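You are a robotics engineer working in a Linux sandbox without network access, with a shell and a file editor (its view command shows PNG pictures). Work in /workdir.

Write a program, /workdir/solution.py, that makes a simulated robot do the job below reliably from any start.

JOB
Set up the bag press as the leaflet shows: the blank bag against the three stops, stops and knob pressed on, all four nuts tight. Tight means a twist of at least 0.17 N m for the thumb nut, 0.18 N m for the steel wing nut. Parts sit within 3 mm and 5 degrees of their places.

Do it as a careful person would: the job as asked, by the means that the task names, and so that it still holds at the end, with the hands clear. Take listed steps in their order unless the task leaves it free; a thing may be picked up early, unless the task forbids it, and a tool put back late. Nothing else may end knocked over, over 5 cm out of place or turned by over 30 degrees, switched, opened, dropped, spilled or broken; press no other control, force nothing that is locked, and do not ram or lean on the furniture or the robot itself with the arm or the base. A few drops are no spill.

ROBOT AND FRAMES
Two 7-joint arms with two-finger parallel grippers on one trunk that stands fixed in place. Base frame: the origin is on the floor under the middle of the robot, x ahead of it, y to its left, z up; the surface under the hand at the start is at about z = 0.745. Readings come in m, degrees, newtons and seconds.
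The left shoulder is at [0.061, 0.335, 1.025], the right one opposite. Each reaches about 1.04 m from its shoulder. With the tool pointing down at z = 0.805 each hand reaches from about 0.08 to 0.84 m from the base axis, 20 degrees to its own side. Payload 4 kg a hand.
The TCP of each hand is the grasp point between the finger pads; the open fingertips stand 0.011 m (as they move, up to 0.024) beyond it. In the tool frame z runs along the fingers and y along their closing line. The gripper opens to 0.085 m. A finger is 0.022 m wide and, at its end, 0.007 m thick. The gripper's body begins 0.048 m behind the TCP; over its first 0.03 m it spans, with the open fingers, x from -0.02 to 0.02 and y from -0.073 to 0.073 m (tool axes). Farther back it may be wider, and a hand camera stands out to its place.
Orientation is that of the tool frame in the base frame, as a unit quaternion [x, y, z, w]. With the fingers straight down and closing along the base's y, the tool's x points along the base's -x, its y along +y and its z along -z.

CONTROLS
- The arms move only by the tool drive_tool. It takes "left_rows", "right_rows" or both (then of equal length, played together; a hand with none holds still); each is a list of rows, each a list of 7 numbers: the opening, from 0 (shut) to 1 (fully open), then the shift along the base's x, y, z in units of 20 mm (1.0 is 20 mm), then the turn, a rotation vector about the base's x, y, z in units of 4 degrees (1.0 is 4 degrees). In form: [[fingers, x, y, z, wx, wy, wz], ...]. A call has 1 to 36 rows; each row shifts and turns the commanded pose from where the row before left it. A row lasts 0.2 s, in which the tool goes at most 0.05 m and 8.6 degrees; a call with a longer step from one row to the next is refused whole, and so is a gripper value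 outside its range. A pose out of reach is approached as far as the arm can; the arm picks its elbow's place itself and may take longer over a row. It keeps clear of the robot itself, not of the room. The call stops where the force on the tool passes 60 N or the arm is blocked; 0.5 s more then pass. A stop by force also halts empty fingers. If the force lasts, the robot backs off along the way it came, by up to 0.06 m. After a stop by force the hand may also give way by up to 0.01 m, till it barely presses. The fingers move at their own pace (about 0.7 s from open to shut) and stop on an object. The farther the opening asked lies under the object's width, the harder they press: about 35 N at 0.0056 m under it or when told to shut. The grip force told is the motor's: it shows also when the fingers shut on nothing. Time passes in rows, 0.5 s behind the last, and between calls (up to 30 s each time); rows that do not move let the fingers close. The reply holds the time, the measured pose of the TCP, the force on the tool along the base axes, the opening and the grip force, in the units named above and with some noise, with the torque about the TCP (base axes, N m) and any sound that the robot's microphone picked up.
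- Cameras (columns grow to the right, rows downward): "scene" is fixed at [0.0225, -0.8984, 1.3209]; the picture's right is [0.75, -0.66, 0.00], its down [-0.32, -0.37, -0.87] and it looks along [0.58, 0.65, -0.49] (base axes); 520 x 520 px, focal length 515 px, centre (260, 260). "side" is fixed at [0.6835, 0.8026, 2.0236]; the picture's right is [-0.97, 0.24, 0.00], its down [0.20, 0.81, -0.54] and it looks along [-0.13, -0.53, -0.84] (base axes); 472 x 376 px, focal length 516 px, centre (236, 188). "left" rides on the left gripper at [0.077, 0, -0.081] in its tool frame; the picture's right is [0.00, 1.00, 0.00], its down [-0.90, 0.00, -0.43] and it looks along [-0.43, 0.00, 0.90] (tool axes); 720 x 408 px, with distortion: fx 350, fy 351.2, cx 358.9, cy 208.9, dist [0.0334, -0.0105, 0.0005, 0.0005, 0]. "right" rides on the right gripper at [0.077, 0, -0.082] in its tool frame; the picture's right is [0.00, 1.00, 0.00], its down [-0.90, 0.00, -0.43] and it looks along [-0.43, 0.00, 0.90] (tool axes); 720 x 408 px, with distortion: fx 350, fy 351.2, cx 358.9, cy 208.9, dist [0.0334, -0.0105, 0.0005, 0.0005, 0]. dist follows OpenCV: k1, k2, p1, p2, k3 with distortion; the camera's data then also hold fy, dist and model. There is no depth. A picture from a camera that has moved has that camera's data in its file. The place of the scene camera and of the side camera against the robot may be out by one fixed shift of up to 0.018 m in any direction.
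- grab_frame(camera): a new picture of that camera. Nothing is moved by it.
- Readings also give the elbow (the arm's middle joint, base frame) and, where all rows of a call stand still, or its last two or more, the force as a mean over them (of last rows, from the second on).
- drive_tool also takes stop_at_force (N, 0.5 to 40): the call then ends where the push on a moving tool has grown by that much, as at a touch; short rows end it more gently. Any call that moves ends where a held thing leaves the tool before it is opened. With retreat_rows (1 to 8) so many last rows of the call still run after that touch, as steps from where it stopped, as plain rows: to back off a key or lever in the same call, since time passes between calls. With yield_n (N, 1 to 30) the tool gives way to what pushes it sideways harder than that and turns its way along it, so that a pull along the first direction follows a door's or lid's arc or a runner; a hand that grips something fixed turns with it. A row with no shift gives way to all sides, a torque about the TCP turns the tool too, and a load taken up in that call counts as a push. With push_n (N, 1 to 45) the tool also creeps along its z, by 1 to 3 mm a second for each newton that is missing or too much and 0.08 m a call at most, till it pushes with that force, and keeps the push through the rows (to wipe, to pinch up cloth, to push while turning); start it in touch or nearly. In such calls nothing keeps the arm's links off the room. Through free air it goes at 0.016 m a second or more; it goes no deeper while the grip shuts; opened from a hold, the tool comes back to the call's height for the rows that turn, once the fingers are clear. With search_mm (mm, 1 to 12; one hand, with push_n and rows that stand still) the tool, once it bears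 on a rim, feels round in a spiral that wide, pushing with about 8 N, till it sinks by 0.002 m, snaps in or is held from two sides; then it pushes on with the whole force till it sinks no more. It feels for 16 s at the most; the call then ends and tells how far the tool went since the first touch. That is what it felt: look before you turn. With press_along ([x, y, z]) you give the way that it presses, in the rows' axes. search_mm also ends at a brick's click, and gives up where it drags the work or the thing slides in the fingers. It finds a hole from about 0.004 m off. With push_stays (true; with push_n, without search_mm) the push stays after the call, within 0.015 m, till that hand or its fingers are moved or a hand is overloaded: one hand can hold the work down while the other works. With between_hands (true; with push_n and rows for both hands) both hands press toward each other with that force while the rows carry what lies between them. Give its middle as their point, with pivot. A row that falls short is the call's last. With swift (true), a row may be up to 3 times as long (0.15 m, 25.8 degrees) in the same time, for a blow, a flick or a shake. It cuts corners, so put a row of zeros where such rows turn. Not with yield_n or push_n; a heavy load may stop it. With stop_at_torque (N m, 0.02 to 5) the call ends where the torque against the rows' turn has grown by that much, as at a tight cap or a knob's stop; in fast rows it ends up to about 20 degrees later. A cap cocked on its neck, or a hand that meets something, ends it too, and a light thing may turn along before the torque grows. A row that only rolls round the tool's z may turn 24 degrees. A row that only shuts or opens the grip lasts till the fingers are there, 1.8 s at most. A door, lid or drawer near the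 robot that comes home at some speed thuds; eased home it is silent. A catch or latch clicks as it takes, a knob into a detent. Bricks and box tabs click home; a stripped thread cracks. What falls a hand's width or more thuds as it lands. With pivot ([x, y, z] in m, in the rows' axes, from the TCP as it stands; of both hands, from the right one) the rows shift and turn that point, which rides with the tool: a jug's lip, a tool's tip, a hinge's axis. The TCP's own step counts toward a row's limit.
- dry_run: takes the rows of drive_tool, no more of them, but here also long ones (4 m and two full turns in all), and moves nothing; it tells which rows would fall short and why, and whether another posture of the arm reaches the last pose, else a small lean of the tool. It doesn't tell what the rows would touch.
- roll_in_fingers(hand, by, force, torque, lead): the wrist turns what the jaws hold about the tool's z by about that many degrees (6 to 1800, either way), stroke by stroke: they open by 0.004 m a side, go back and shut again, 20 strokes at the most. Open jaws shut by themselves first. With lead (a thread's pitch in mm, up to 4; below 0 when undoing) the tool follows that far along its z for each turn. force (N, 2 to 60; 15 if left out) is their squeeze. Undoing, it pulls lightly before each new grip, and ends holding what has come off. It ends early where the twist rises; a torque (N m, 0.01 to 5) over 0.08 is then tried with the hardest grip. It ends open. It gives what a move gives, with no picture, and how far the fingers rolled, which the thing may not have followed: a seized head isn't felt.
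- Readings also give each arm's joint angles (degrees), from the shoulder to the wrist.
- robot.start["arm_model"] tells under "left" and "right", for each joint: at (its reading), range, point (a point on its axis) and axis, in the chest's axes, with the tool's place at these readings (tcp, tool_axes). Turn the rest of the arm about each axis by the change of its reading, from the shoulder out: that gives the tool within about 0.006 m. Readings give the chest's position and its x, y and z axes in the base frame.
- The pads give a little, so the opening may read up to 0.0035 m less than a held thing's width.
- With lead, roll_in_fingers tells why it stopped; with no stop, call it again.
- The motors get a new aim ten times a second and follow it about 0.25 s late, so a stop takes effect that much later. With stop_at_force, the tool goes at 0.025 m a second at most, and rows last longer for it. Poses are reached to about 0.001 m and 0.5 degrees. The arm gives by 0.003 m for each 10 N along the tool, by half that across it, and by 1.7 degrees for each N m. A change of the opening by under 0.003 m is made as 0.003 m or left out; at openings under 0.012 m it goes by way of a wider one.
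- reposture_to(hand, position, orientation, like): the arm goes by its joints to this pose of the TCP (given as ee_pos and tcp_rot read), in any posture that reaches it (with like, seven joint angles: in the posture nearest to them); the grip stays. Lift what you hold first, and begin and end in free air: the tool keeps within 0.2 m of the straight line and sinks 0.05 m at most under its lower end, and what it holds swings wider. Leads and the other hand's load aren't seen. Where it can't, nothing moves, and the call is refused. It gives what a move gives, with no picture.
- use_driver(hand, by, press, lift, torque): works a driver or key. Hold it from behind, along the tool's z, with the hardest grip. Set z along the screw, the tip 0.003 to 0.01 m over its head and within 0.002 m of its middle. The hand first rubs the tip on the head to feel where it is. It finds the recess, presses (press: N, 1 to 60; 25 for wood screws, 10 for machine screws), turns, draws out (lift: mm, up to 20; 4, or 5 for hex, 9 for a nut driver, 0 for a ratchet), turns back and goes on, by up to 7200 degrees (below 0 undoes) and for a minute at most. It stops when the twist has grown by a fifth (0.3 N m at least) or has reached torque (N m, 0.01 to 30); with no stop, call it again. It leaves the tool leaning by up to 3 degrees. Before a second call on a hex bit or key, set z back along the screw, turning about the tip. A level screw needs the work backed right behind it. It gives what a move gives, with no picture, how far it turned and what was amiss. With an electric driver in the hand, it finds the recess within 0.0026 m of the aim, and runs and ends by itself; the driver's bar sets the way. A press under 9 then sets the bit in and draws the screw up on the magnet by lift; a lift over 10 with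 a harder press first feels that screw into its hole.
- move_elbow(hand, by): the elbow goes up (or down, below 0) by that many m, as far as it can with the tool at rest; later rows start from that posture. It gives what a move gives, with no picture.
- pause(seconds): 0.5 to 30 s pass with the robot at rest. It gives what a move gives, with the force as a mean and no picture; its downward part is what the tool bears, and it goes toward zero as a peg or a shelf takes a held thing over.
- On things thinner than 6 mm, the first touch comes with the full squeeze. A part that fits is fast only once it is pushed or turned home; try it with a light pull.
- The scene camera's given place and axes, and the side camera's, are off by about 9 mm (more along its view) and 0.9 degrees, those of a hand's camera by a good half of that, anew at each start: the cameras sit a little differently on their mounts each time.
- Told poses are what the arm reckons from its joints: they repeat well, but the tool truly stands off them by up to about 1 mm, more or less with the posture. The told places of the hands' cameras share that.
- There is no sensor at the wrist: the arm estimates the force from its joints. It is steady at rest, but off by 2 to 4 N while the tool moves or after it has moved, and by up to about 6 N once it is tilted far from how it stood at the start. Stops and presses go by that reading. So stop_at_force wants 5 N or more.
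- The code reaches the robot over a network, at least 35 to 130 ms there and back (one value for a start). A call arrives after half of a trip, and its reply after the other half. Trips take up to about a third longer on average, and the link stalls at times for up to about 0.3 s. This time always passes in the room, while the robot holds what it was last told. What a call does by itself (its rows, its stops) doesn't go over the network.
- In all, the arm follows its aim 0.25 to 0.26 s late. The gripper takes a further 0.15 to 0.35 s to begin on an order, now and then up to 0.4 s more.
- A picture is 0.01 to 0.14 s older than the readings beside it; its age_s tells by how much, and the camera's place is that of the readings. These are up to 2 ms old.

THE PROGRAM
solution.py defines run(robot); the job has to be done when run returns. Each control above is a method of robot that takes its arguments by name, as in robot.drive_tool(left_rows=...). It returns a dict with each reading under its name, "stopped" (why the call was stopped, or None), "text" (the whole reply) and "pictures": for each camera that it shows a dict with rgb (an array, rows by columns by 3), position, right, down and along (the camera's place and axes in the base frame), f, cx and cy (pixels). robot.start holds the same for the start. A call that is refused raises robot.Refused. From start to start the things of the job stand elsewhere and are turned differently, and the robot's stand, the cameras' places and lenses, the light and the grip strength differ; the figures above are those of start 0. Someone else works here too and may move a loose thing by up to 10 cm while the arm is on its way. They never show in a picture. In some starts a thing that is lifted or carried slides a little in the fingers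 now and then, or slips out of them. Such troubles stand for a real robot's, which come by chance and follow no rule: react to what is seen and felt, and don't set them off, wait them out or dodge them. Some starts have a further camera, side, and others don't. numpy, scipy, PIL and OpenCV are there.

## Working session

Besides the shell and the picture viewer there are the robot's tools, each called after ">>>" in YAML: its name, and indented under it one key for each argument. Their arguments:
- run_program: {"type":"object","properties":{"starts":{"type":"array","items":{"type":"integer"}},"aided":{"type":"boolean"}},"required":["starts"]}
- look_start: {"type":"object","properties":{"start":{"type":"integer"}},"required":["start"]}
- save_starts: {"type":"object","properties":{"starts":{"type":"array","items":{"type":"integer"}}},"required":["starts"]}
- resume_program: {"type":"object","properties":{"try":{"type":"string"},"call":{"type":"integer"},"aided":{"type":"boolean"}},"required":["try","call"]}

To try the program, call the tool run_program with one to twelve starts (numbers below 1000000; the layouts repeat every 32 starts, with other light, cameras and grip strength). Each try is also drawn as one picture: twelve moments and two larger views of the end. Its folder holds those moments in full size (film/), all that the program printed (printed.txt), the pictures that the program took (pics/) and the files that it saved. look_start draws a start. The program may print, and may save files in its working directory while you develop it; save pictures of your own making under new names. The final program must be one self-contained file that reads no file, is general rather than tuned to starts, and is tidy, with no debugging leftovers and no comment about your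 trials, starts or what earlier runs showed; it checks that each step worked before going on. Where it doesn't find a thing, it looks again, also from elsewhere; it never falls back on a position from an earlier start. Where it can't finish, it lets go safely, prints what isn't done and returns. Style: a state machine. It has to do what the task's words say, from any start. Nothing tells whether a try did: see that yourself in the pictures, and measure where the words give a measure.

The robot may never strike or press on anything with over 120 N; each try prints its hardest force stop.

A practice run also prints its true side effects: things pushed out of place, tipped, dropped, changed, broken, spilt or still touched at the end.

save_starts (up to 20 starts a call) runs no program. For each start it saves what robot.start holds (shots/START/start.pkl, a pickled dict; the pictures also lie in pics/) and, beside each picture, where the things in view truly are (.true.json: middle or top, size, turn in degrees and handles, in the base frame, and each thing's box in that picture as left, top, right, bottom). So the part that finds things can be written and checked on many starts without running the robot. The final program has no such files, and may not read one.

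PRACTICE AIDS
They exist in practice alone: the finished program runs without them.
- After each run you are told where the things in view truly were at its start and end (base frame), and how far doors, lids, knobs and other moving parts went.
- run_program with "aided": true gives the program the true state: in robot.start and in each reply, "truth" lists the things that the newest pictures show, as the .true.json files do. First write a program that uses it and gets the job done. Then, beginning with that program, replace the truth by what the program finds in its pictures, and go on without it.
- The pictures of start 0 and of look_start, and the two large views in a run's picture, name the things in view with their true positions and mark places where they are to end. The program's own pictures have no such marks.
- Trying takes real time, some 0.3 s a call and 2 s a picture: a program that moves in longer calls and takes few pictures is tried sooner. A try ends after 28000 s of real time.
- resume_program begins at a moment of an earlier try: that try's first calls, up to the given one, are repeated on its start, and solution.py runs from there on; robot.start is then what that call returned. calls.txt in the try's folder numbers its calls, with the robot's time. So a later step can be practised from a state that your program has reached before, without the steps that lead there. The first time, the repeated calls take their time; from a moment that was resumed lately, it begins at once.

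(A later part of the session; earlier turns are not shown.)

```bash
cd /workdir; cat exp/devwrap.py; cat rv.py; cat tmp/ed.py; cat runs/024_start74/log.txt | tail -80
```

```text
import pickle,os,sys,json,time,io,traceback
_log=open('log.txt','w'); _S={'n':0,'t':0.0,'pic':0,'t0':time.time()}
def _f(x):
    if isinstance(x,np.ndarray): return '['+' '.join(_f(float(v)) for v in x.ravel())+']'
    if isinstance(x,(float,np.floating)): return f'{x:.1f}' if abs(x)>=2 else f'{x:.3f}'.rstrip('0').rstrip('.') or '0'
    if isinstance(x,(tuple,list)): return '('+' '.join(_f(v) for v in x)+')'
    return str(x).replace('\n',' / ').replace('; the commanded pose is now the measured one','').replace('it sank and bears again, or is held from two sides','sank')
def log(*a): _log.write('   '+' '.join(_f(x) for x in a)+'\n'); _log.flush()
def log_miss(arm):
    if distance(arm.aim,arm.pose)>3.5*MM:
        t=arm.reply['text']; log('MISS',(arm.pose.p-arm.aim.p)/MM,rotation_vector(arm.pose.R@arm.aim.R.T),arm.force,t[t.index('chest axes'):].partition('\n')[2][:300])
def log_world(w):
    for t in w.things: log('  ',t.kind.name,w.plate.pose.inv(t.place)/MM,t.pose.yaw,t.pose.tilt,t.rating)
    log('plate',w.plate.pose.p,w.plate.pose.yaw,'hunches',[(r,k[0].tone,w.plate.pose.inv(p)[:2]/MM) for r,k,p in w.hunches])
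def log_transfer(t):
    a,b=t.start@t.take,t.goal@t.hold
    log('transfer',t.arm.side,'final' if t.final else 'ROUGH' if t.rough else 'STAGE',t.cost,'w',t.width/MM,'pick',a.p,*yaw_and_lean(a.R),'put',b.p,*yaw_and_lean(b.R))
def show(tag,view,*pairs):
    uv=view.project(pairs[0][1](pairs[0][0].corners)); lo=np.maximum(uv.min(0)-40,0).astype(int); hi=np.minimum(uv.max(0)+40,view.size).astype(int)
    if (hi<=lo+2).any(): lo,hi=np.zeros(2,int),view.size
    s=400/max(hi-lo); im=cv2.resize(np.ascontiguousarray(view.rgb[lo[1]:hi[1],lo[0]:hi[0],::-1]),None,fx=s,fy=s,interpolation=cv2.INTER_CUBIC)
    for sh,po in pairs:
        for p in shown_edges(view,sh,po)[2]: cv2.circle(im,tuple(np.round(((p-lo+0.5)*s-0.5)*8).astype(int)),8,(255,0,255),-1,cv2.LINE_AA,3)
    _S['pic']+=1; cv2.imwrite(f"v{_S['pic']:03d}_{tag}.jpg",im); log('pic',_S['pic'])if 0 else None
def snap(tag,arm):
    for cam in ('scene',arm.side):
        _S['pic']+=1; cv2.imwrite(f"v{_S['pic']:03d}_{tag}_{cam}.jpg",arm.robot.grab_frame(camera=cam)['pictures'][cam]['rgb'][:,:,::-1])
class _Counting:
    def __init__(s,r): s._r=r; s.start=r.start; s.Refused=r.Refused
    def __getattr__(s,name):
        def call(**kw):
            try: reply=getattr(s._r,name)(**kw)
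            except s.Refused as e: log('REFUSED',name,str(e)[:300]); raise
            _S['n']+=1; _S['t']=reply.get('t',_S['t']); text=reply.get('text') or ''
            if name in('move_elbow','reposture_to'): log(name,kw.get('by'))
            if not reply.get('stopped') and ('measured one' in text or 'push_n' in kw): log('TEXT',[l for l in text.split('\n') if not l.startswith(('left','right','chest','t:'))])
            if 'heard' in text: log('HEARD',text[text.index('heard'):].split('\n')[0])
            if reply.get('stopped') and not ({'stop_at_force','push_n','stop_at_torque'}&set(kw) and 'limit' not in reply['stopped'] and 'left' not in reply['stopped'][30:]): log('STOPPED',reply['stopped'][:250])
            return reply
        return call
_KINDS={k.name:k for k in list(globals().values()) if isinstance(k,Kind)}
_CLS={c.__name__:c for c in (Pose,Thing,World,Arm,Step,Transfer)}
def _pack(o,memo):
    if isinstance(o,Kind): return ('@kind',o.name)
    if isinstance(o,(Shape,_Counting)): return None
    if type(o).__name__ in _CLS:
        if id(o) not in memo: memo[id(o)]={'@cls':type(o).__name__}; memo[id(o)].update({k:_pack(v,memo) for k,v in vars(o).items() if k!='reply'})
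        return memo[id(o)]
    if isinstance(o,(list,tuple)): return type(o)(_pack(v,memo) for v in o)
    return o
def _unpack(o,memo):
    if isinstance(o,tuple) and o and isinstance(o[0],str) and o[0]=='@kind': return _KINDS[o[1]]
    if isinstance(o,dict) and '@cls' in o:
        if id(o) not in memo:
            x=memo[id(o)]=object.__new__(_CLS[o['@cls']]); vars(x).update({k:_unpack(v,memo) for k,v in o.items() if k!='@cls'})
            if isinstance(x,Thing): x.shape=x.kind.shape
        return memo[id(o)]
    if isinstance(o,(list,tuple)): return type(o)(_unpack(v,memo) for v in o)
    return o
def _wrap(name,f):
    def state(self):
        if name in('choose','fasten','carry','seat','check','align_bag'):
            memo={}; pickle.dump((name,{k:_pack(v,memo) for k,v in vars(self).items()}),open(f"ck_{_S['n']:04d}.pkl",'wb'))
        _log.write(f"{name} {self.steps[0].kind.name if self.steps else ''} #{_S['n']} t{_S['t']:.0f} v{_S['pic']+1} {self.arm.side if self.arm else ''}\n"); _log.flush()
        if name=='choose' and len(self.steps)<=CONF.get('until',-1): return None
        if time.time()-_S['t0']>CONF.get('real',3600): log('OUT OF TIME'); return None
        try: return f(self)
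        except Trouble as e:
            log('TROUBLE',e); _S['troubles']=_S.get('troubles',0)+1
            if _S['troubles']>=CONF.get('troubles',99): return None
            raise
    return state
for _n in 'find_plate survey choose follow_hunch search inspect plan grasp carry set_down seat lay_bag fasten press screw_thumb_nut screw_wing_nut align_bag check recover give_up finish'.split():
    setattr(Job,_n,_wrap(_n,getattr(Job,_n)))
CONF=json.load(open('/workdir/tmp/conf.json')); HOOK=None
def run(robot):
    r=_Counting(robot); t0=time.time()
    if robot.start['t']>1:
        found=[]
        for ck in CONF['resume']:
            name,d=pickle.load(open(ck,'rb'))
            found.append((sum(np.linalg.norm(a['pose']['p']-np.array(robot.start[a['side']+'_ee_pos'])) for a in d['arms']) if 'left_ee_pos' in robot.start else 0,ck,name,d))
        _,ck,name,d=min(found,key=lambda f:f[0]); memo={}
        job=object.__new__(Job); vars(job).update({k:_unpack(v,memo) for k,v in d.items()}); job.robot=r; _S['n']=int(ck[-8:-4]); log('resumed',ck)
        for a in job.arms: a.robot=r; a.reply=robot.start
        if 'left_ee_pos' not in robot.start:
            rep=r.pause(seconds=.5)
            for a in job.arms: a.read(rep)
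        fresh=leaflet_steps(); fresh=fresh[len(fresh)-len(job.steps):]
        job.steps=fresh if not CONF.get('keep_steps') else job.steps
        first=getattr(job,CONF.get('state') or name)
    else: job=Job(r); first=job.find_plate
    try:
        if HOOK: first=HOOK(job) or first
        if first!='end': job.run(first)
    except Exception: log(traceback.format_exc()); raise
    finally: print('left',len(job.steps),'t',round(_S['t']),'real',round(time.time()-t0),'calls',_S['n'])
"""reload a dev run: job at a checkpoint, views at calls"""
import sys,os,glob,json,pickle,re
import lib; from lib import *
from dev import montage
_KINDS={k.name:k for k in list(vars(lib).values()) if isinstance(k,Kind)}
_CLS={c.__name__:c for c in (Pose,Thing,World,Arm,Step,Transfer)}
def _unpack(o,memo):
    if isinstance(o,tuple) and o and isinstance(o[0],str) and o[0]=='@kind': return _KINDS[o[1]]
    if isinstance(o,dict) and '@cls' in o:
        if id(o) not in memo:
            x=memo[id(o)]=object.__new__(_CLS[o['@cls']]); vars(x).update({k:_unpack(v,memo) for k,v in o.items() if k!='@cls'})
            if isinstance(x,Thing): x.shape=x.kind.shape
        return memo[id(o)]
    if isinstance(o,(list,tuple)): return type(o)(_unpack(v,memo) for v in o)
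    return o
def R(run): return run if '/' in run else '/workdir/runs/'+run
def job(run,call):
    name,d=pickle.load(open(f'{R(run)}/ck_{call:04d}.pkl','rb')); memo={}
    j=object.__new__(Job); vars(j).update({k:_unpack(v,memo) for k,v in d.items()}); j.name=name; return j
def cks(run): return [int(f[-8:-4]) for f in sorted(glob.glob(R(run)+'/ck_*.pkl'))]
import functools
@functools.cache
def _map(run):
    calls=[int(l.split()[0]) for l in open(R(run)+'/calls.txt') if 'grab_frame' in l]
    fs=sorted(glob.glob(R(run)+'/pics/*.png'),key=lambda f:int(os.path.basename(f).split('_')[0]))
    fs=[f for f in fs if not os.path.basename(f).startswith('000_')]
    return dict(zip(calls[len(calls)-len(fs):],fs))
def pics(run,lo=0,hi=10**6):
    return [(n,f[:-4].split('_')[-1]) for n,f in _map(run).items() if lo<n<=hi and f[:-4].split('_')[-1] in('left','right')]
def picture(run,n,cam):
    f=_map(run)[n][:-4]; p=json.load(open(f+'.json')); p['rgb']=cv2.imread(f+'.png')[:,:,::-1].copy(); return p
def view(j,run,n,cam,opening=None):
    a=[a for a in j.arms if a.side==cam][0]; return a.view(picture(run,n,cam),opening)
def states(run):
    out=[]
    for l in open(R(run)+'/log.txt'):
        m=re.match(r'(\w+) (.*?) ?#(\d+) t(\d+) v(\d+)',l)
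        if m: out.append((m[1],m[2],int(m[3])))
    return out
def draw(view,pairs,s=400,pad=12,gain=1.0,dots=True):
    uv=view.project(pairs[0][1](pairs[0][0].corners)); lo=np.maximum(uv.min(0)-pad,0).astype(int); hi=np.minimum(uv.max(0)+pad,view.size).astype(int)
    if (hi<=lo+2).any(): return np.zeros((10,10,3),np.uint8)
    if s>20: s=s/max(hi-lo)
    im=cv2.resize(cv2.convertScaleAbs(view.rgb[lo[1]:hi[1],lo[0]:hi[0],::-1],alpha=gain),None,fx=s,fy=s,interpolation=cv2.INTER_CUBIC)
    for (sh,po),c in zip(pairs*dots,[(255,0,255),(0,255,255),(0,0,255)]*9):
        for p in shown_edges(view,sh,po)[2]: cv2.circle(im,tuple(np.round(((p-lo+0.5)*s-0.5)*8).astype(int)),8,c,-1,cv2.LINE_AA,3)
    return im
def save(ims,cols,scale=1): montage(ims,cols,'/workdir/tmp/a.png',scale)
np.set_printoptions(precision=2,suppress=True,linewidth=200)
def tune(build,th,insts,passes=3,fixed=(),rng=(1.2,0.6,0.3)):
    """insts: (views,pose,slack,axes)"""
    th=dict(th)
    for it in range(passes):
        sh=build(**th)
        insts=[(V,fit(V,sh,p,sl,(6,4,3,2,2) if it==0 else (3,2,2),ax),sl,ax) for V,p,sl,ax in insts]
        for k in th:
            if k in fixed: continue
            ds=np.linspace(-1,1,7)*rng[min(it,len(rng)-1)]; sc=[]
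            for d in ds:
                s=build(**{**th,k:th[k]+d}); sc.append(sum(edge_score(V,s,p) for V,p,_,_ in insts))
            th[k]=round(th[k]+ds[np.argmax(sc)],2)
        print({k:float(v) for k,v in th.items()},round(max(sc)/len(insts),3))
    return build(**th),insts
def instances(runs,kindname,which=('carry','inspect','check')):
    out=[]
    for run in runs:
        S=states(run); C=cks(run)
        for i,(st,kind,n) in enumerate(S[:-1]):
            if kind!=kindname or st not in which or n>3000: continue
            if st=='carry':
                j=job(run,n); v=view(j,run,*pics(run,n)[0]); out.append(([v],v.hand@j.thing.in_hand,(1.5,.3,1.5,.3,1,.3),v.hand.R))
            elif st=='check':
                j=job(run,n); V=[view(j,run,*p,0.085) for p in pics(run,n,S[i+1][2])]
                if V: out.append((j.world.dress(V,j.thing),j.thing.pose,(3,3,2,.5,.5,3),np.eye(3)))
            elif S[i+1][0]=='plan':
                c=[x for x in S[i:i+4] if x[0]=='carry']
                if c:
                    j=job(run,c[0][2]); V=[view(j,run,*p,0.085) for p in pics(run,n,S[i+1][2])]
                    out.append((j.world.dress(V,j.thing),j.thing.pose,(3,3,2,.5,.5,3),np.eye(3)))
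    return out
def sub(f,a,b,n=1):
    f='/workdir/src/'+f; s=open(f).read(); assert s.count(a)==n,(f,a,s.count(a)); open(f,'w').write(s.replace(a,b))
def between(f,a,b,new):
    f='/workdir/src/'+f; s=open(f).read(); assert s.count(a)==1,(f,a,s.count(a)); i=s.index(a); j=s.index(b,i+1) if b else len(s); open(f,'w').write(s[:i]+new+s[j:])
   held ([1.42 -0 0] [0 0.015 -0]) ([1.651 0.008 -0.398] [0 1.105 -0.004]) (0.741 0.753)
   base [1.416 -0.02 0] pins [1.851 -0.542 0] (84.8 120.0)
seat keeper #315 t600 v6 right
   TEXT (the right tool went since the first touch: [-0.0003, 0.0009, -0.0002])
   seat [-1.111 0.082 -0.241] [-0.413 -0.486 -0.987] None
   MISS [-3.2 1.815 -3.9] [0.233 0.456 0.009] [1.9 0.1 -1.2] 
fasten keeper #320 t625 v6 right
check keeper #320 t625 v6 right
   MISS [-3.3 2.1 -4.4] [0.188 0.553 0.068] [0.8 0 0.6] 
   go failed True None [0.003 -0.002 0.004]
   in place [1.019 -0.523 -0.002] [-0.53 0.357 -0.604] 0.705
choose thumb nut #325 t629 v7 right
inspect thumb nut #325 t629 v7 right
   move_elbow 0.024
   inspect thumb nut (thumb nut [1.4 0.956 0.785] [0.458 -0.2 0.754] 0.416 0 1.259)
plan thumb nut #331 t642 v8 left
   transfer left final 0.237 w 23.4 pick [0.458 -0.2 0.784] -59.6 [0 -0 0] put [0.667 0.14 0.832] -75.1 [0 -0 0]
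grasp thumb nut #331 t642 v8 left
   pregrasp [0.211 -0.043 -0] [0 0 -0.003] (84.9 102.3) 0.807
   gripped 0.024 0.023 [-0.186 -0.047 -0.863]
carry thumb nut #337 t651 v9 left
   held ([1.193 -0 0] [-0 -0.001 0]) ([1.027 -0 0.25] [-0 -0.033 -0]) (0.807 0.82)
   base [0.77 -0.365 0] pins [2.2 0.022 0] (43.2 54.1)
seat thumb nut #339 t654 v11 left
   TEXT (the left tool went since the first touch: [-0.0017, 0.0023, -0.0015])
   seat [-2.7 0.837 4.3] [-0.565 -1.3 1.005] None
   MISS [-8.0 2.8 -5.8] [0.278 0.939 -0.001] [-1 1.8 1.2] 
fasten thumb nut #344 t677 v11 left
screw_thumb_nut thumb nut #344 t677 v11 left
   strokes left 0 132.2 -7.8 4.3
   MISS [-6.9 3.8 -5.4] [-0.092 -1.338 0.172] [-1.9 1 1] 
   go failed True None [0.007 -0.004 0.005]
   stroke 4.3 [0.97 -0.354 -0.546] [0.1 0.4 -0.6] [-0.07]
   stroke 4.0 [0.47 -0.654 -0.807] [-0.1 1.2 -0.6] [-0.08]
   stroke 3.6 [0.17 -0.854 -1.168] [0.7 -0.8 1.2] [-0.1]
   stroke 3.3 [-0.03 -0.654 -0.629] [-3.5 -2.4 -1.3] [-0.22]
   stroke 3.0 [0.47 -0.354 -0.991] [1.1 -1.3 -0.7] [-0.18]
   stroke 2.6 [0.07 -0.354 -0.652] [-1.5 -0.3 0.6] [0.03]
   stroke 2.3 [-0.03 -0.354 -0.213] [-2.1 0.7 -0.8] [-0.14]
   stroke 1.951 [-0.23 -0.354 0.126] [-2.5 1.9 -0.3] [-0.19 -0.18 -0.15 -0.12 -0.11 -0.13]
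   stroke 1.612 [-0.13 -0.354 -0.735] [-0.3 1.3 -0.4] [-0.1 -0.07 -0.04 -0.01 -0.02 -0.03]
   stroke 1.273 [0.27 -0.354 -0.396] [2.4 1.7 0.3] [-0.02 0.01 -0.01 0.01 -0.04 0.01]
   stroke 0.934 [-0.03 -0.554 -0.457] [-0.8 0.8 0.4] [-0.18 -0.14 -0.13 -0.14 -0.09 -0.17]
   stroke 0.596 [-0.23 -0.454 -1.018] [-1.3 1.6 -2.6] [-0.14 -0.08 -0.04 -0.09 -0.08 -0.08]
   stroke 0.257 [-0.23 -0.254 0.321] [0 0.1 -0.8] [-0.12 -0.12 -0.21 -0.13 -0.14 -0.12]
   stroke -0.082 [-0.33 -0.354 -0.523] [-1.8 -0.3 0] [-0.14 -0.1 -0.06 -0.04 -0.08 -0.09]
   stroke -0.421 [-0.53 -0.354 -0.123] [-1.6 -0.4 2.4] [-0.09 -0.12 -0.11 -0.08 -0.06 -0.08]
   stroke -0.76 [0.07 -0.154 -0.523] [0.7 -1.2 -0.1] [-0.07 -0.13 -0.14 -0.11 -0.12 -0.1]
   stroke -1.099 [-0.73 -0.154 0.077] [-1.2 0.1 0.6] [-0.03 0.23 0.4 0.3 0.26 0.06]
check thumb nut #495 t883 v11 left
   move_elbow 0.017
   in place [-0.212 2.1 -1.088] [-0.216 0.428 -0.863] 0.827
choose thumb nut #500 t887 v12 left
inspect thumb nut #500 t887 v12 left
   inspect thumb nut (thumb nut [-0.049 1.665 -1.508] [0.487 -0.248 0.754] 5.4 0 1.227)
plan thumb nut #505 t897 v13 right
   transfer right final 0.237 w 23.4 pick [0.487 -0.248 0.784] -69.6 [0 -0 0] put [0.667 -0.096 0.832] 29.9 [0 -0 0]
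grasp thumb nut #505 t897 v13 right
   pregrasp [-0.015 -0.25 -0] [-0 0 -0] (77.5 100.2) 0.751
   gripped 0.022 0.023 [-0.274 -1.077 1.13]
carry thumb nut #511 t906 v14 right
   held ([0.75 0.005 0] [0 -0.003 -0]) ([0.659 0.005 0.084] [0 -0.318 -0]) (0.822 0.827)
   base [0.579 -0.212 -0] pins [0.243 0.001 -0] (35.4 54.1)
seat thumb nut #513 t910 v16 right
   seat [1.111 0.464 5.6] [0.516 -1.045 -0.116] stopped in row 2 (right hand): sank
fasten thumb nut #518 t924 v16 right
screw_thumb_nut thumb nut #518 t924 v16 right
   strokes right 0 181.5 -138.5 5.6
   move_elbow 0.015
   stroke 5.6 [0.423 1.192 -0.846] [-1.9 2.4 -0.3] [-0.03]
   stroke 4.8 [0.823 0.992 -0.807] [-2.2 1.2 -1.3] [0.03]
   stroke 3.9 [0.023 0.092 -1.068] [-3.5 1.9 0] [-0.01]
   stroke 3.1 [0.023 0.192 -1.029] [-3.7 0.1 -0.3] [0.04]
   stroke 2.3 [0.123 0.192 -0.99] [-0.6 2.2 2.6] [-0.05]
   stroke 1.429 [0.223 0.092 -1.451] [-2.4 -0.6 -2.0] [0.01 0.03 0.02 0.03 0.05 0.06]
   stroke 0.59 [0.923 0.492 -0.513] [-1.6 2.4 -1.2] [0.4 0.5 0.48 0.44 0.41 0.33]
check thumb nut #572 t1046 v16 right
   move_elbow 0.054
   in place [1.468 1.105 0.751] [-0.416 -0.282 -1.369] 0.795
choose bag #577 t1052 v17 right
```

```bash
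cd /workdir; cat src/a_geom.py
```

```text
"""Sets up the bag press as its leaflet shows.

The program is a state machine.  Every state does one thing, checks the outcome
in the hand cameras' pictures or by touch, and names the state that follows.
Lengths are in metres and angles in degrees, unless a name says otherwise.
"""
import copy
import dataclasses
import functools
import itertools

import cv2
import numpy as np
from scipy import fft, sparse
from scipy.sparse.csgraph import connected_components
from scipy.sparse.linalg import spsolve
from scipy.spatial import ConvexHull
from scipy.spatial.distance import cdist
from scipy.spatial.transform import Rotation

MM = 1e-3
X, Y, Z = np.eye(3)
MAT_THICKNESS, PLATE_THICKNESS = 9 * MM, 18 * MM
BENCH_LEVEL = 0.745
MAT_LEVEL = BENCH_LEVEL + MAT_THICKNESS
PLATE_LEVEL = MAT_LEVEL + PLATE_THICKNESS


# ---------------------------------------------------------------- poses

def unit(v):
    return v / np.maximum(np.linalg.norm(v, axis=-1, keepdims=True), 1e-12)


def turn(axis, degrees):
    return Rotation.from_rotvec(np.radians(degrees) * np.asarray(axis, float)).as_matrix()


def rotation_vector(matrix):
    return Rotation.from_matrix(matrix).as_rotvec(degrees=True)


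def wrap(degrees, period=360.0):
    return (degrees + period / 2) % period - period / 2


def heading(v):
    return float(np.degrees(np.arctan2(v[1], v[0])))


def angle_between(a, b):
    return float(np.degrees(np.arccos(np.clip(unit(a) @ unit(b), -1, 1))))


def ramp(value, low, high):
    return np.clip((value - low) / (high - low), 0, 1)


class Pose:
    """A rigid motion; `a @ b` chains two of them and `a(points)` maps points."""

    def __init__(self, p=(0, 0, 0), R=np.eye(3)):
        self.p, self.R = np.array(p, float), np.array(R, float)

    def __matmul__(self, other):
        return Pose(self(other.p), self.R @ other.R)

    def __call__(self, points):
        return np.asarray(points, float) @ self.R.T + self.p

    @property
    def inv(self):
        return Pose(-self.p @ self.R, self.R.T)

    @property
    def yaw(self):
        return heading(self.R[:, 0])

    @property
    def tilt(self):
        return angle_between(self.R[:, 2], Z)

    def shifted(self, by):
        return Pose(self.p + by, self.R)

    def raised(self, by):
        return self.shifted(by * Z)

    def turned(self, R, about):
        return Pose(about + R @ (self.p - about), R @ self.R)


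def placed(x=0.0, y=0.0, z=0.0, yaw=0.0):
    return Pose((x, y, z), turn(Z, yaw))


# ---------------------------------------------------------------- shapes

def box(x0, x1, y0, y1, z0, z1):
    return np.array(list(itertools.product((x0, x1), (y0, y1), (z0, z1))), float)


def lathe(profile, at=(0, 0), sides=24, axes=(0, 1, 2)):
    """Corners of a turned body; the profile lists (radius, height)."""
    a = (np.arange(sides) + 0.5) * 2 * np.pi / sides
    points = np.zeros((len(profile) * sides, 3))
    points[:, axes] = np.vstack([np.c_[at[0] + r * np.cos(a), at[1] + r * np.sin(a), np.full(sides, h)]
                                 for r, h in profile])
    return points


def slab(outline, y0, y1):
    """Corners of a plate whose outline is drawn in x and z."""
    return np.array([(x, y, z) for x, z in outline for y in (y0, y1)], float)


def disc(centre, normal, radius):
    return np.array(centre, float) * MM, np.array(normal, float), radius * MM


class Shape:
    """A union of convex pieces (corners in mm) whose edges are rounded by the fillet, with round marks on its faces."""

    def __init__(self, pieces, marks=(), step=1.5, fillet=0.0):
        self.pieces = [np.asarray(p) * MM for p in pieces]
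        self.marks, self.fillet = marks, fillet * MM
        self.corners = np.vstack(self.pieces)
        self.centre = (self.corners.min(0) + self.corners.max(0)) / 2
        self.radius = np.linalg.norm(self.corners - self.centre, axis=1).max()
        self.boxes = np.array([np.c_[p.min(0), p.max(0)].ravel() for p in self.pieces])
        hulls = [ConvexHull(p) for p in self.pieces]
        self.planes = [np.unique(h.equations.round(7), axis=0) for h in hulls]
        rows = [row for h in hulls for row in self._creases(h, step * MM)]
        rows = np.array(rows)
        rows = rows[self._is_crease(rows[:, :3], rows[:, 3:6], rows[:, 6:9])]
        rings = [row for mark in marks for row in self._ring(*mark)]
        self.is_mark = np.arange(len(rows) + len(rings)) >= len(rows)
        rows = np.vstack([rows] + rings)
        self.points, self.tangents, self.n1, self.n2 = (rows[:, i:i + 3] for i in (0, 3, 6, 9))
        self.weights = rows[:, 12] / (step * MM)
        self.smooth = ((self.n1 * self.n2).sum(1) > np.cos(np.radians(35))) & ~self.is_mark

    @staticmethod
    def _creases(hull, step):
        for i, (face, neighbours) in enumerate(zip(hull.simplices, hull.neighbors)):
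            for k, j in enumerate(neighbours):
                n1, n2 = hull.equations[i, :3], hull.equations[j, :3]
                if j > i and n1 @ n2 < 0.9999:
                    a, b = hull.points[np.delete(face, k)]
                    length = np.linalg.norm(b - a)
                    count = max(1, round(length / step))
                    for s in (np.arange(count) + 0.5) / count:
                        yield np.r_[a + s * (b - a), (b - a) / length, n1, n2, length / count]

    def _is_crease(self, points, tangents, normals):
        """Drops edges that are buried, or are mere seams between two pieces."""
        across = np.cross(tangents, normals)
        filled = np.zeros(len(points))
        for a in np.radians(np.arange(7.5, 360, 15)):
            filled += self.contains(points + 0.1 * MM * (np.cos(a) * normals + np.sin(a) * across))
        owners = sum((points @ p[:, :3].T + p[:, 3]).max(1) < 0.02 * MM for p in self.planes)
        return (owners == 1) | ((filled != 12) & (filled != 24))

    @staticmethod
    def _ring(centre, normal, radius):
        u = unit(np.cross(normal, (0.6, 0.7, 0.4)))
        v = np.cross(normal, u)
        for a in np.arange(16) * np.pi / 8:
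            out = np.cos(a) * u + np.sin(a) * v
            yield np.r_[centre + radius * out, np.cross(normal, out), normal, normal, 1.5 * MM]

    def gaps(self, points):
        """About how far the points lie outside; below zero inside."""
        return np.min([(points @ p[:, :3].T + p[:, 3]).max(1) for p in self.planes], 0)

    def contains(self, points, margin=0.0):
        return self.gaps(points) < margin

    def hides(self, points, eye, margin=-0.05 * MM):
        """Which of the points this shape hides from the eye (both in its own frame)."""
        hidden = np.zeros(len(points), bool)
        for p in self.planes:
            here = points @ p[:, :3].T + p[:, 3] - margin
            rate = p[:, :3] @ eye + p[:, 3] - margin - here
            t = -here / np.where(np.abs(rate) < 1e-12, 1e-12, rate)
            enter = np.where(rate < 0, t, 0).max(1)
            leave = np.where(rate >= 0, t, 1).min(1)
            hidden |= np.maximum(enter, 0) < np.minimum(leave, 1)
        return hidden

    def visible(self, eye):
        """The edge points that show as edges from the eye: their indices, and where on the fillet they show."""
        sight = unit(eye - self.points)
        a, b = (sight * self.n1).sum(1), (sight * self.n2).sum(1)
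        shown = np.flatnonzero(np.where(self.smooth, a * b < 0, np.maximum(a, b) > np.where(self.is_mark, 0.3, 0.02)))
        shown = shown[~self.hides(self.points[shown], eye)]
        n1, n2, a, b = self.n1[shown], self.n2[shown], a[shown, None], b[shown, None]
        outward = unit(np.where(a * b < 0, np.abs(b) * n1 + np.abs(a) * n2, n1 + n2))
        return shown, self.points[shown] + self.fillet * (outward - (n1 + n2) / (1 + (n1 * n2).sum(1, keepdims=True)))


# ---------------------------------------------------------------- pictures

class View:
    """A picture with its camera; `mount` corrects the camera's told place and `grey` its colour cast."""

    def __init__(self, picture, mount=Pose(), grey=np.ones(3)):
        axes = np.array([picture["right"], picture["down"], picture["along"]], float).T
        self.told = Pose(picture["position"], Rotation.from_matrix(axes).as_matrix())
        self.pose = self.told @ mount
        self.rgb = np.ascontiguousarray(picture["rgb"])
        self.focal = np.array([picture["f"], picture.get("fy", picture["f"])])
        self.middle = np.array([picture["cx"], picture["cy"]])
        self.dist = np.array(picture.get("dist", np.zeros(5)), float)
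        self.size = np.array(self.rgb.shape[1::-1])
        self.smooth = cv2.GaussianBlur(self.rgb.astype(np.float32), (0, 0), 0.7)
        self.grey = grey
        self.blockers, self.surfaces, self.tones = [], [], {}

    def project(self, points):
        local = (np.asarray(points, float) - self.pose.p) @ self.pose.R
        depth = np.maximum(local[..., 2], 1e-3)
        x, y = np.clip(local[..., 0] / depth, -2, 2), np.clip(local[..., 1] / depth, -2, 2)
        k1, k2, p1, p2, _ = self.dist
        r2 = np.minimum(x * x + y * y, 3)
        gain = 1 + k1 * r2 + k2 * r2 * r2
        return np.stack([x * gain + 2 * p1 * x * y + p2 * (r2 + 2 * x * x),
                         y * gain + 2 * p2 * x * y + p1 * (r2 + 2 * y * y)], -1) * self.focal + self.middle

    def normalised(self, pixels):
        K = np.array([[self.focal[0], 0, self.middle[0]], [0, self.focal[1], self.middle[1]], [0, 0, 1]])
        return cv2.undistortPoints(np.array(pixels, float).reshape(-1, 1, 2), K, self.dist).reshape(-1, 2)

    def on_level(self, pixels, z):
        n = self.normalised(pixels)
        rays = np.c_[n, np.ones(len(n))] @ self.pose.R.T
        return self.pose.p + rays * ((z - self.pose.p[2]) / np.minimum(rays[:, 2], -1e-3))[:, None]

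    def within(self, pixels, border=3):
        return ((pixels > border) & (pixels < self.size - 1 - border)).all(-1)

    def among(self, things):
        """The same view, knowing that these things may stand in the way."""
        view = copy.copy(self)
        view.blockers = self.blockers + [(thing.shape, thing.pose, -0.3 * MM) for thing in things]
        view.__dict__.pop("open_area", None)
        return view

    def hidden(self, points):
        hidden = np.zeros(len(points), bool)
        sight = unit(points - self.pose.p)
        for shape, pose, margin in self.blockers:
            offset = pose(shape.centre) - self.pose.p
            near = np.flatnonzero(offset @ offset - (sight @ offset) ** 2 < (shape.radius + MM) ** 2)
            if len(near):
                back = pose.inv
                hidden[near] |= shape.hides(back(points[near]), back(self.pose.p), margin)
        return hidden

    def sees(self, points, border=3):
        """Which points lie in the picture and behind none of the known things in the way."""
        return self.within(self.project(points), border) & ~self.hidden(points)

    def coarse_points(self, z):
        """Where the rays through every fourth pixel meet this level."""
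        grid = np.stack(np.meshgrid(*(np.arange(1.5, n, 4) for n in self.size)), -1)
        return self.on_level(grid.reshape(-1, 2), z), grid.shape[:2]

    def open_area(self):
        """The pixels in which no known thing covers the bench."""
        points, shape = self.coarse_points(BENCH_LEVEL + 0.01)
        covered = cv2.dilate(self.hidden(points).reshape(shape).astype(np.uint8), np.ones((3, 3), np.uint8))
        return 1 - cv2.resize(covered, tuple(self.size), interpolation=cv2.INTER_NEAREST)

    def sample(self, pixels, image=None):
        pixels = pixels.astype(np.float32)
        return cv2.remap(self.smooth if image is None else image, pixels[..., 0], pixels[..., 1],
                         cv2.INTER_LINEAR, borderMode=cv2.BORDER_REPLICATE)

    def surroundings(self):
        """The colour of the bare surface round each pixel: a median over the surface that the pixel shows."""
        small = cv2.resize(self.rgb, tuple(self.size // 4), interpolation=cv2.INTER_AREA)
        surface = np.zeros(small.shape[:2], int)
        for number, thing in enumerate(self.surfaces, 1):
            points = thing.pose.inv(self.coarse_points(thing.pose.p[2] - 0.1 * MM)[0])
            surface[thing.shape.contains(points).reshape(surface.shape)] = number
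        neutral = (np.indices(surface.shape).sum(0) % 2 * 255).astype(np.uint8)[..., None]
        around = small.copy()
        for number in np.unique(surface):
            counted = (surface == number) & (self.open_area[::4, ::4] > 0)
            around[surface == number] = cv2.medianBlur(np.where(counted[..., None], small, neutral), 31)[surface == number]
        return cv2.resize(around, tuple(self.size), interpolation=cv2.INTER_NEAREST)

    def likeness(self, tone):
        """How much each pixel looks like this colour, from 0 to 1."""
        if not self.tones:
            r, g, b = (self.smooth / self.grey + 6).astype(np.float32).transpose(2, 0, 1)
            top, low = np.maximum(np.maximum(r, g), b), np.minimum(np.minimum(r, g), b)
            around = (self.surroundings() / self.grey + 6).astype(np.float32)
            lift = top / around.max(2)
            plain = ramp(low / top, 0.74, 0.86)
            paler = ramp(low / top - around.min(2) / around.max(2), 0.08, 0.18)
            white = plain * np.maximum(ramp(lift, 1.06, 1.22), paler * ramp(lift, 0.7, 0.9))
            shade = (r + g + b) / around.sum(2)
            black = ramp(low / top, 0.62, 0.76) * np.maximum(ramp(shade, 0.82, 0.66), paler * ramp(shade, 1.05, 0.9))
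            self.tones.update(
                yellow=ramp((np.minimum(r, g) - b) / top, 0.3, 0.42),
                orange=ramp((r - b) / r, 0.58, 0.7) * ramp((r - g) / r, 0.2, 0.3) * ramp((g - b) / r, 0.1, 0.2),
                red=ramp((r - g) / r, 0.27, 0.38) * ramp((g - b) / r, 0.2, 0.1),
                green=ramp((g - r) / g, 0.08, 0.18),
                blue=ramp((b - r) / b, 0.16, 0.3) * ramp((b - g) / b, 0.02, 0.1),
                wood=ramp((r - b) / r, 0.12, 0.24) * ramp((r - g) / r, 0.02, 0.08),
                steel=np.maximum(np.maximum(white, plain * paler), 0.6 * black), black=black, white=white, plain=plain)
        return self.tones[tone]

    def silhouette(self, shape, pose, origin, size):
        mask = np.zeros((size, size), np.float32)
        for piece in shape.pieces:
            pixels = np.round((self.project(pose(piece)) - origin) * 8).astype(np.int32)
            cv2.fillConvexPoly(mask, cv2.convexHull(pixels), 1, cv2.LINE_8, 3)
        return mask


# ---------------------------------------------------------------- fitting shapes to edges

EDGE_CONTRAST = 0.06


def shown_edges(view, shape, pose):
    """The shape's visible edge points: indices, places, pixels and normals in the picture."""
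    index, points = shape.visible(pose.inv(view.pose.p))
    seen = view.sees(pose(points))
    index, points = index[seen], pose(points[seen])
    pixels = view.project(points)
    along = unit(view.project(points + 0.1 * MM * shape.tangents[index] @ pose.R.T) - pixels)
    return index, points, pixels, along[:, ::-1] * (1, -1)


def edge_offsets(view, pixels, normals, reach):
    """Looks across each expected edge: how far off the real one lies, and its contrast."""
    steps = np.arange(-reach - 1.5, reach + 1.6, 0.5)
    line = pixels[:, None] + steps[:, None] * normals[:, None]
    along = (normals[:, ::-1] * (1, -1))[:, None]
    profile = sum(view.sample(line + k * along) for k in (-1, 0, 1)) / 3
    slope = np.linalg.norm(profile[:, 2:] - profile[:, :-2], axis=2) / np.sqrt(3)
    slope /= profile.mean((1, 2))[:, None] + 20
    steps = steps[2:-2]
    before, mid, after = slope[:, :-2], slope[:, 1:-1], slope[:, 2:]
    merit = mid / (mid + EDGE_CONTRAST) * np.exp(-0.5 * (steps / reach) ** 2) * ((mid >= before) & (mid > after))
    row, best = np.arange(len(mid)), merit.argmax(1)
    before, mid, after = before[row, best], mid[row, best], after[row, best]
    fine = 0.25 * (after - before) / np.maximum(2 * mid - before - after, 1e-6)
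    return steps[best] + np.clip(fine, -0.25, 0.25), mid * (merit[row, best] > 0)


def edge_support(views, shape, pose):
    """How much of the shape's edges the pictures bear out, and how much of them they should show."""
    good = total = 0.0
    for view in views:
        index, _, pixels, normals = shown_edges(view, shape, pose)
        if len(index):
            offset, contrast = edge_offsets(view, pixels, normals, 2)
            merit = contrast ** 2 / (contrast ** 2 + (0.5 * EDGE_CONTRAST) ** 2) * np.exp(-0.5 * (offset / 0.8) ** 2)
            good += merit @ shape.weights[index]
            total += shape.weights[index].sum()
    return good, total


def edge_score(views, shape, pose):
    good, total = edge_support(views, shape, pose)
    return good / (total + 3)


def fit(views, shape, pose, slack, reaches=(6, 4, 3, 2, 2), axes=np.eye(3), anchor=None):
    """Moves the shape onto the edges in the pictures.

    `slack` tells how far it may stray from the anchor: mm along the three axes, degrees about them.
    """
    anchor = anchor or pose
    stiffness = 1 / (np.array(slack, float) * np.r_[[MM] * 3, [np.pi / 180] * 3]) ** 2
    for reach in reaches:
        centre = pose(shape.centre)
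        rates, offsets, weights = [], [], []
        for view in views:
            index, points, pixels, normals = shown_edges(view, shape, pose)
            if len(index):
                offset, contrast = edge_offsets(view, pixels, normals, reach)
                rate = np.stack([((view.project(points + 1e-5 * a) - pixels) * normals).sum(1) for a in np.eye(3)], 1) / 1e-5
                rates.append(np.c_[rate @ axes, np.cross(points - centre, rate) @ axes])
                offsets.append(offset)
                weights.append(shape.weights[index] * contrast ** 2 / (contrast ** 2 + EDGE_CONTRAST ** 2))
        if not rates:
            break
        J, offset, weight = np.vstack(rates), np.concatenate(offsets), np.concatenate(weights)
        strayed = np.r_[(centre - anchor(shape.centre)) @ axes, np.radians(rotation_vector(pose.R @ anchor.R.T)) @ axes]
        step = np.zeros(6)
        for scale in reach * np.array([0.7, 0.4, 0.25, 0.25]):
            w = weight / (1 + ((offset - J @ step) / scale) ** 2) ** 2
            step = np.linalg.solve(J.T @ (J * w[:, None]) + np.diag(stiffness), J.T @ (w * offset) - stiffness * strayed)
        pose = pose.turned(Rotation.from_rotvec(axes @ step[3:]).as_matrix(), centre).shifted(axes @ step[:3])
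    return pose
```

View /workdir/start0/pics/000_scene.png

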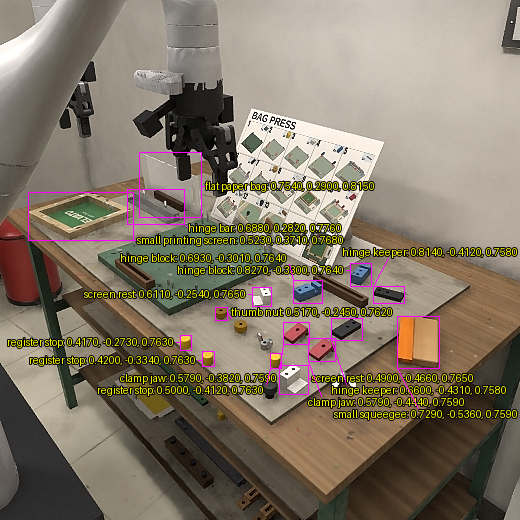

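```bash
cd /workdir; cat runs/025_start74/log.txt | cut -c1-300; ls runs; ls *.png tmp/*.png 2>/dev/null | head -30; tail -30 runs/024_start74/printed.txt | cut -c1-250
```

```text
   resumed /workdir/runs/024_start74/ck_0315.pkl
   above [-2.1 -1.318 33.6] [0.6 -0.2 -2.2] 601.3 None ()
   plain [-0.611 -0.718 -0.241] [3.4 0.9 0.8] 604.4 stopped in row 11 (right hand): the force on the tool changed by as much as was asked; the commanded pose now lies on the row's line, as far along as the tool got (stopped in row 11 (right hand): the force on the tool changed by as much as was aske
   TEXT (the right tool went since the first touch: [-0.0003, 0.0009, -0.0002])
   search [-0.811 0.282 -0.441] [5.3 1.7 4.7] 621.7 None (the right tool went since the first touch: [-0.0003, 0.0009, -0.0002])
   still [-0.911 0.182 -0.441] [5.3 1.8 4.5] 622.7 None ()
   yield [-0.911 0.182 -0.441] [5.1 1.8 4.5] 624.1 None ()
   open [-0.911 0.182 -0.541] [-0.1 1.8 0.6] 625.9 None ()
   still [-0.911 0.182 -0.441] [-0.2 1.7 0.6] 626.9 None ()
003_start0
004_start1
005_start0
006_start0
007_start0
008_start34
008_start36
009_start32
009_start39
009_start42
009_start46
009_start47
009_start51
009_start53
009_start55
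009_start57
009_start59
009_start62
009_start63
010_start59
011_start59
012_start59
013_start59
014_start59
015_start59
016_start59
017_start59
018_start64
018_start68
018_start74
018_start79
018_start85
018_start87
018_start94
018_start95
019_start74
019_start85
019_start94
020_start74
021_start74
022_start74
023_start74
024_start74
025_start74
tmp/b.png
left 8 t 1052 real 677 calls 577
```

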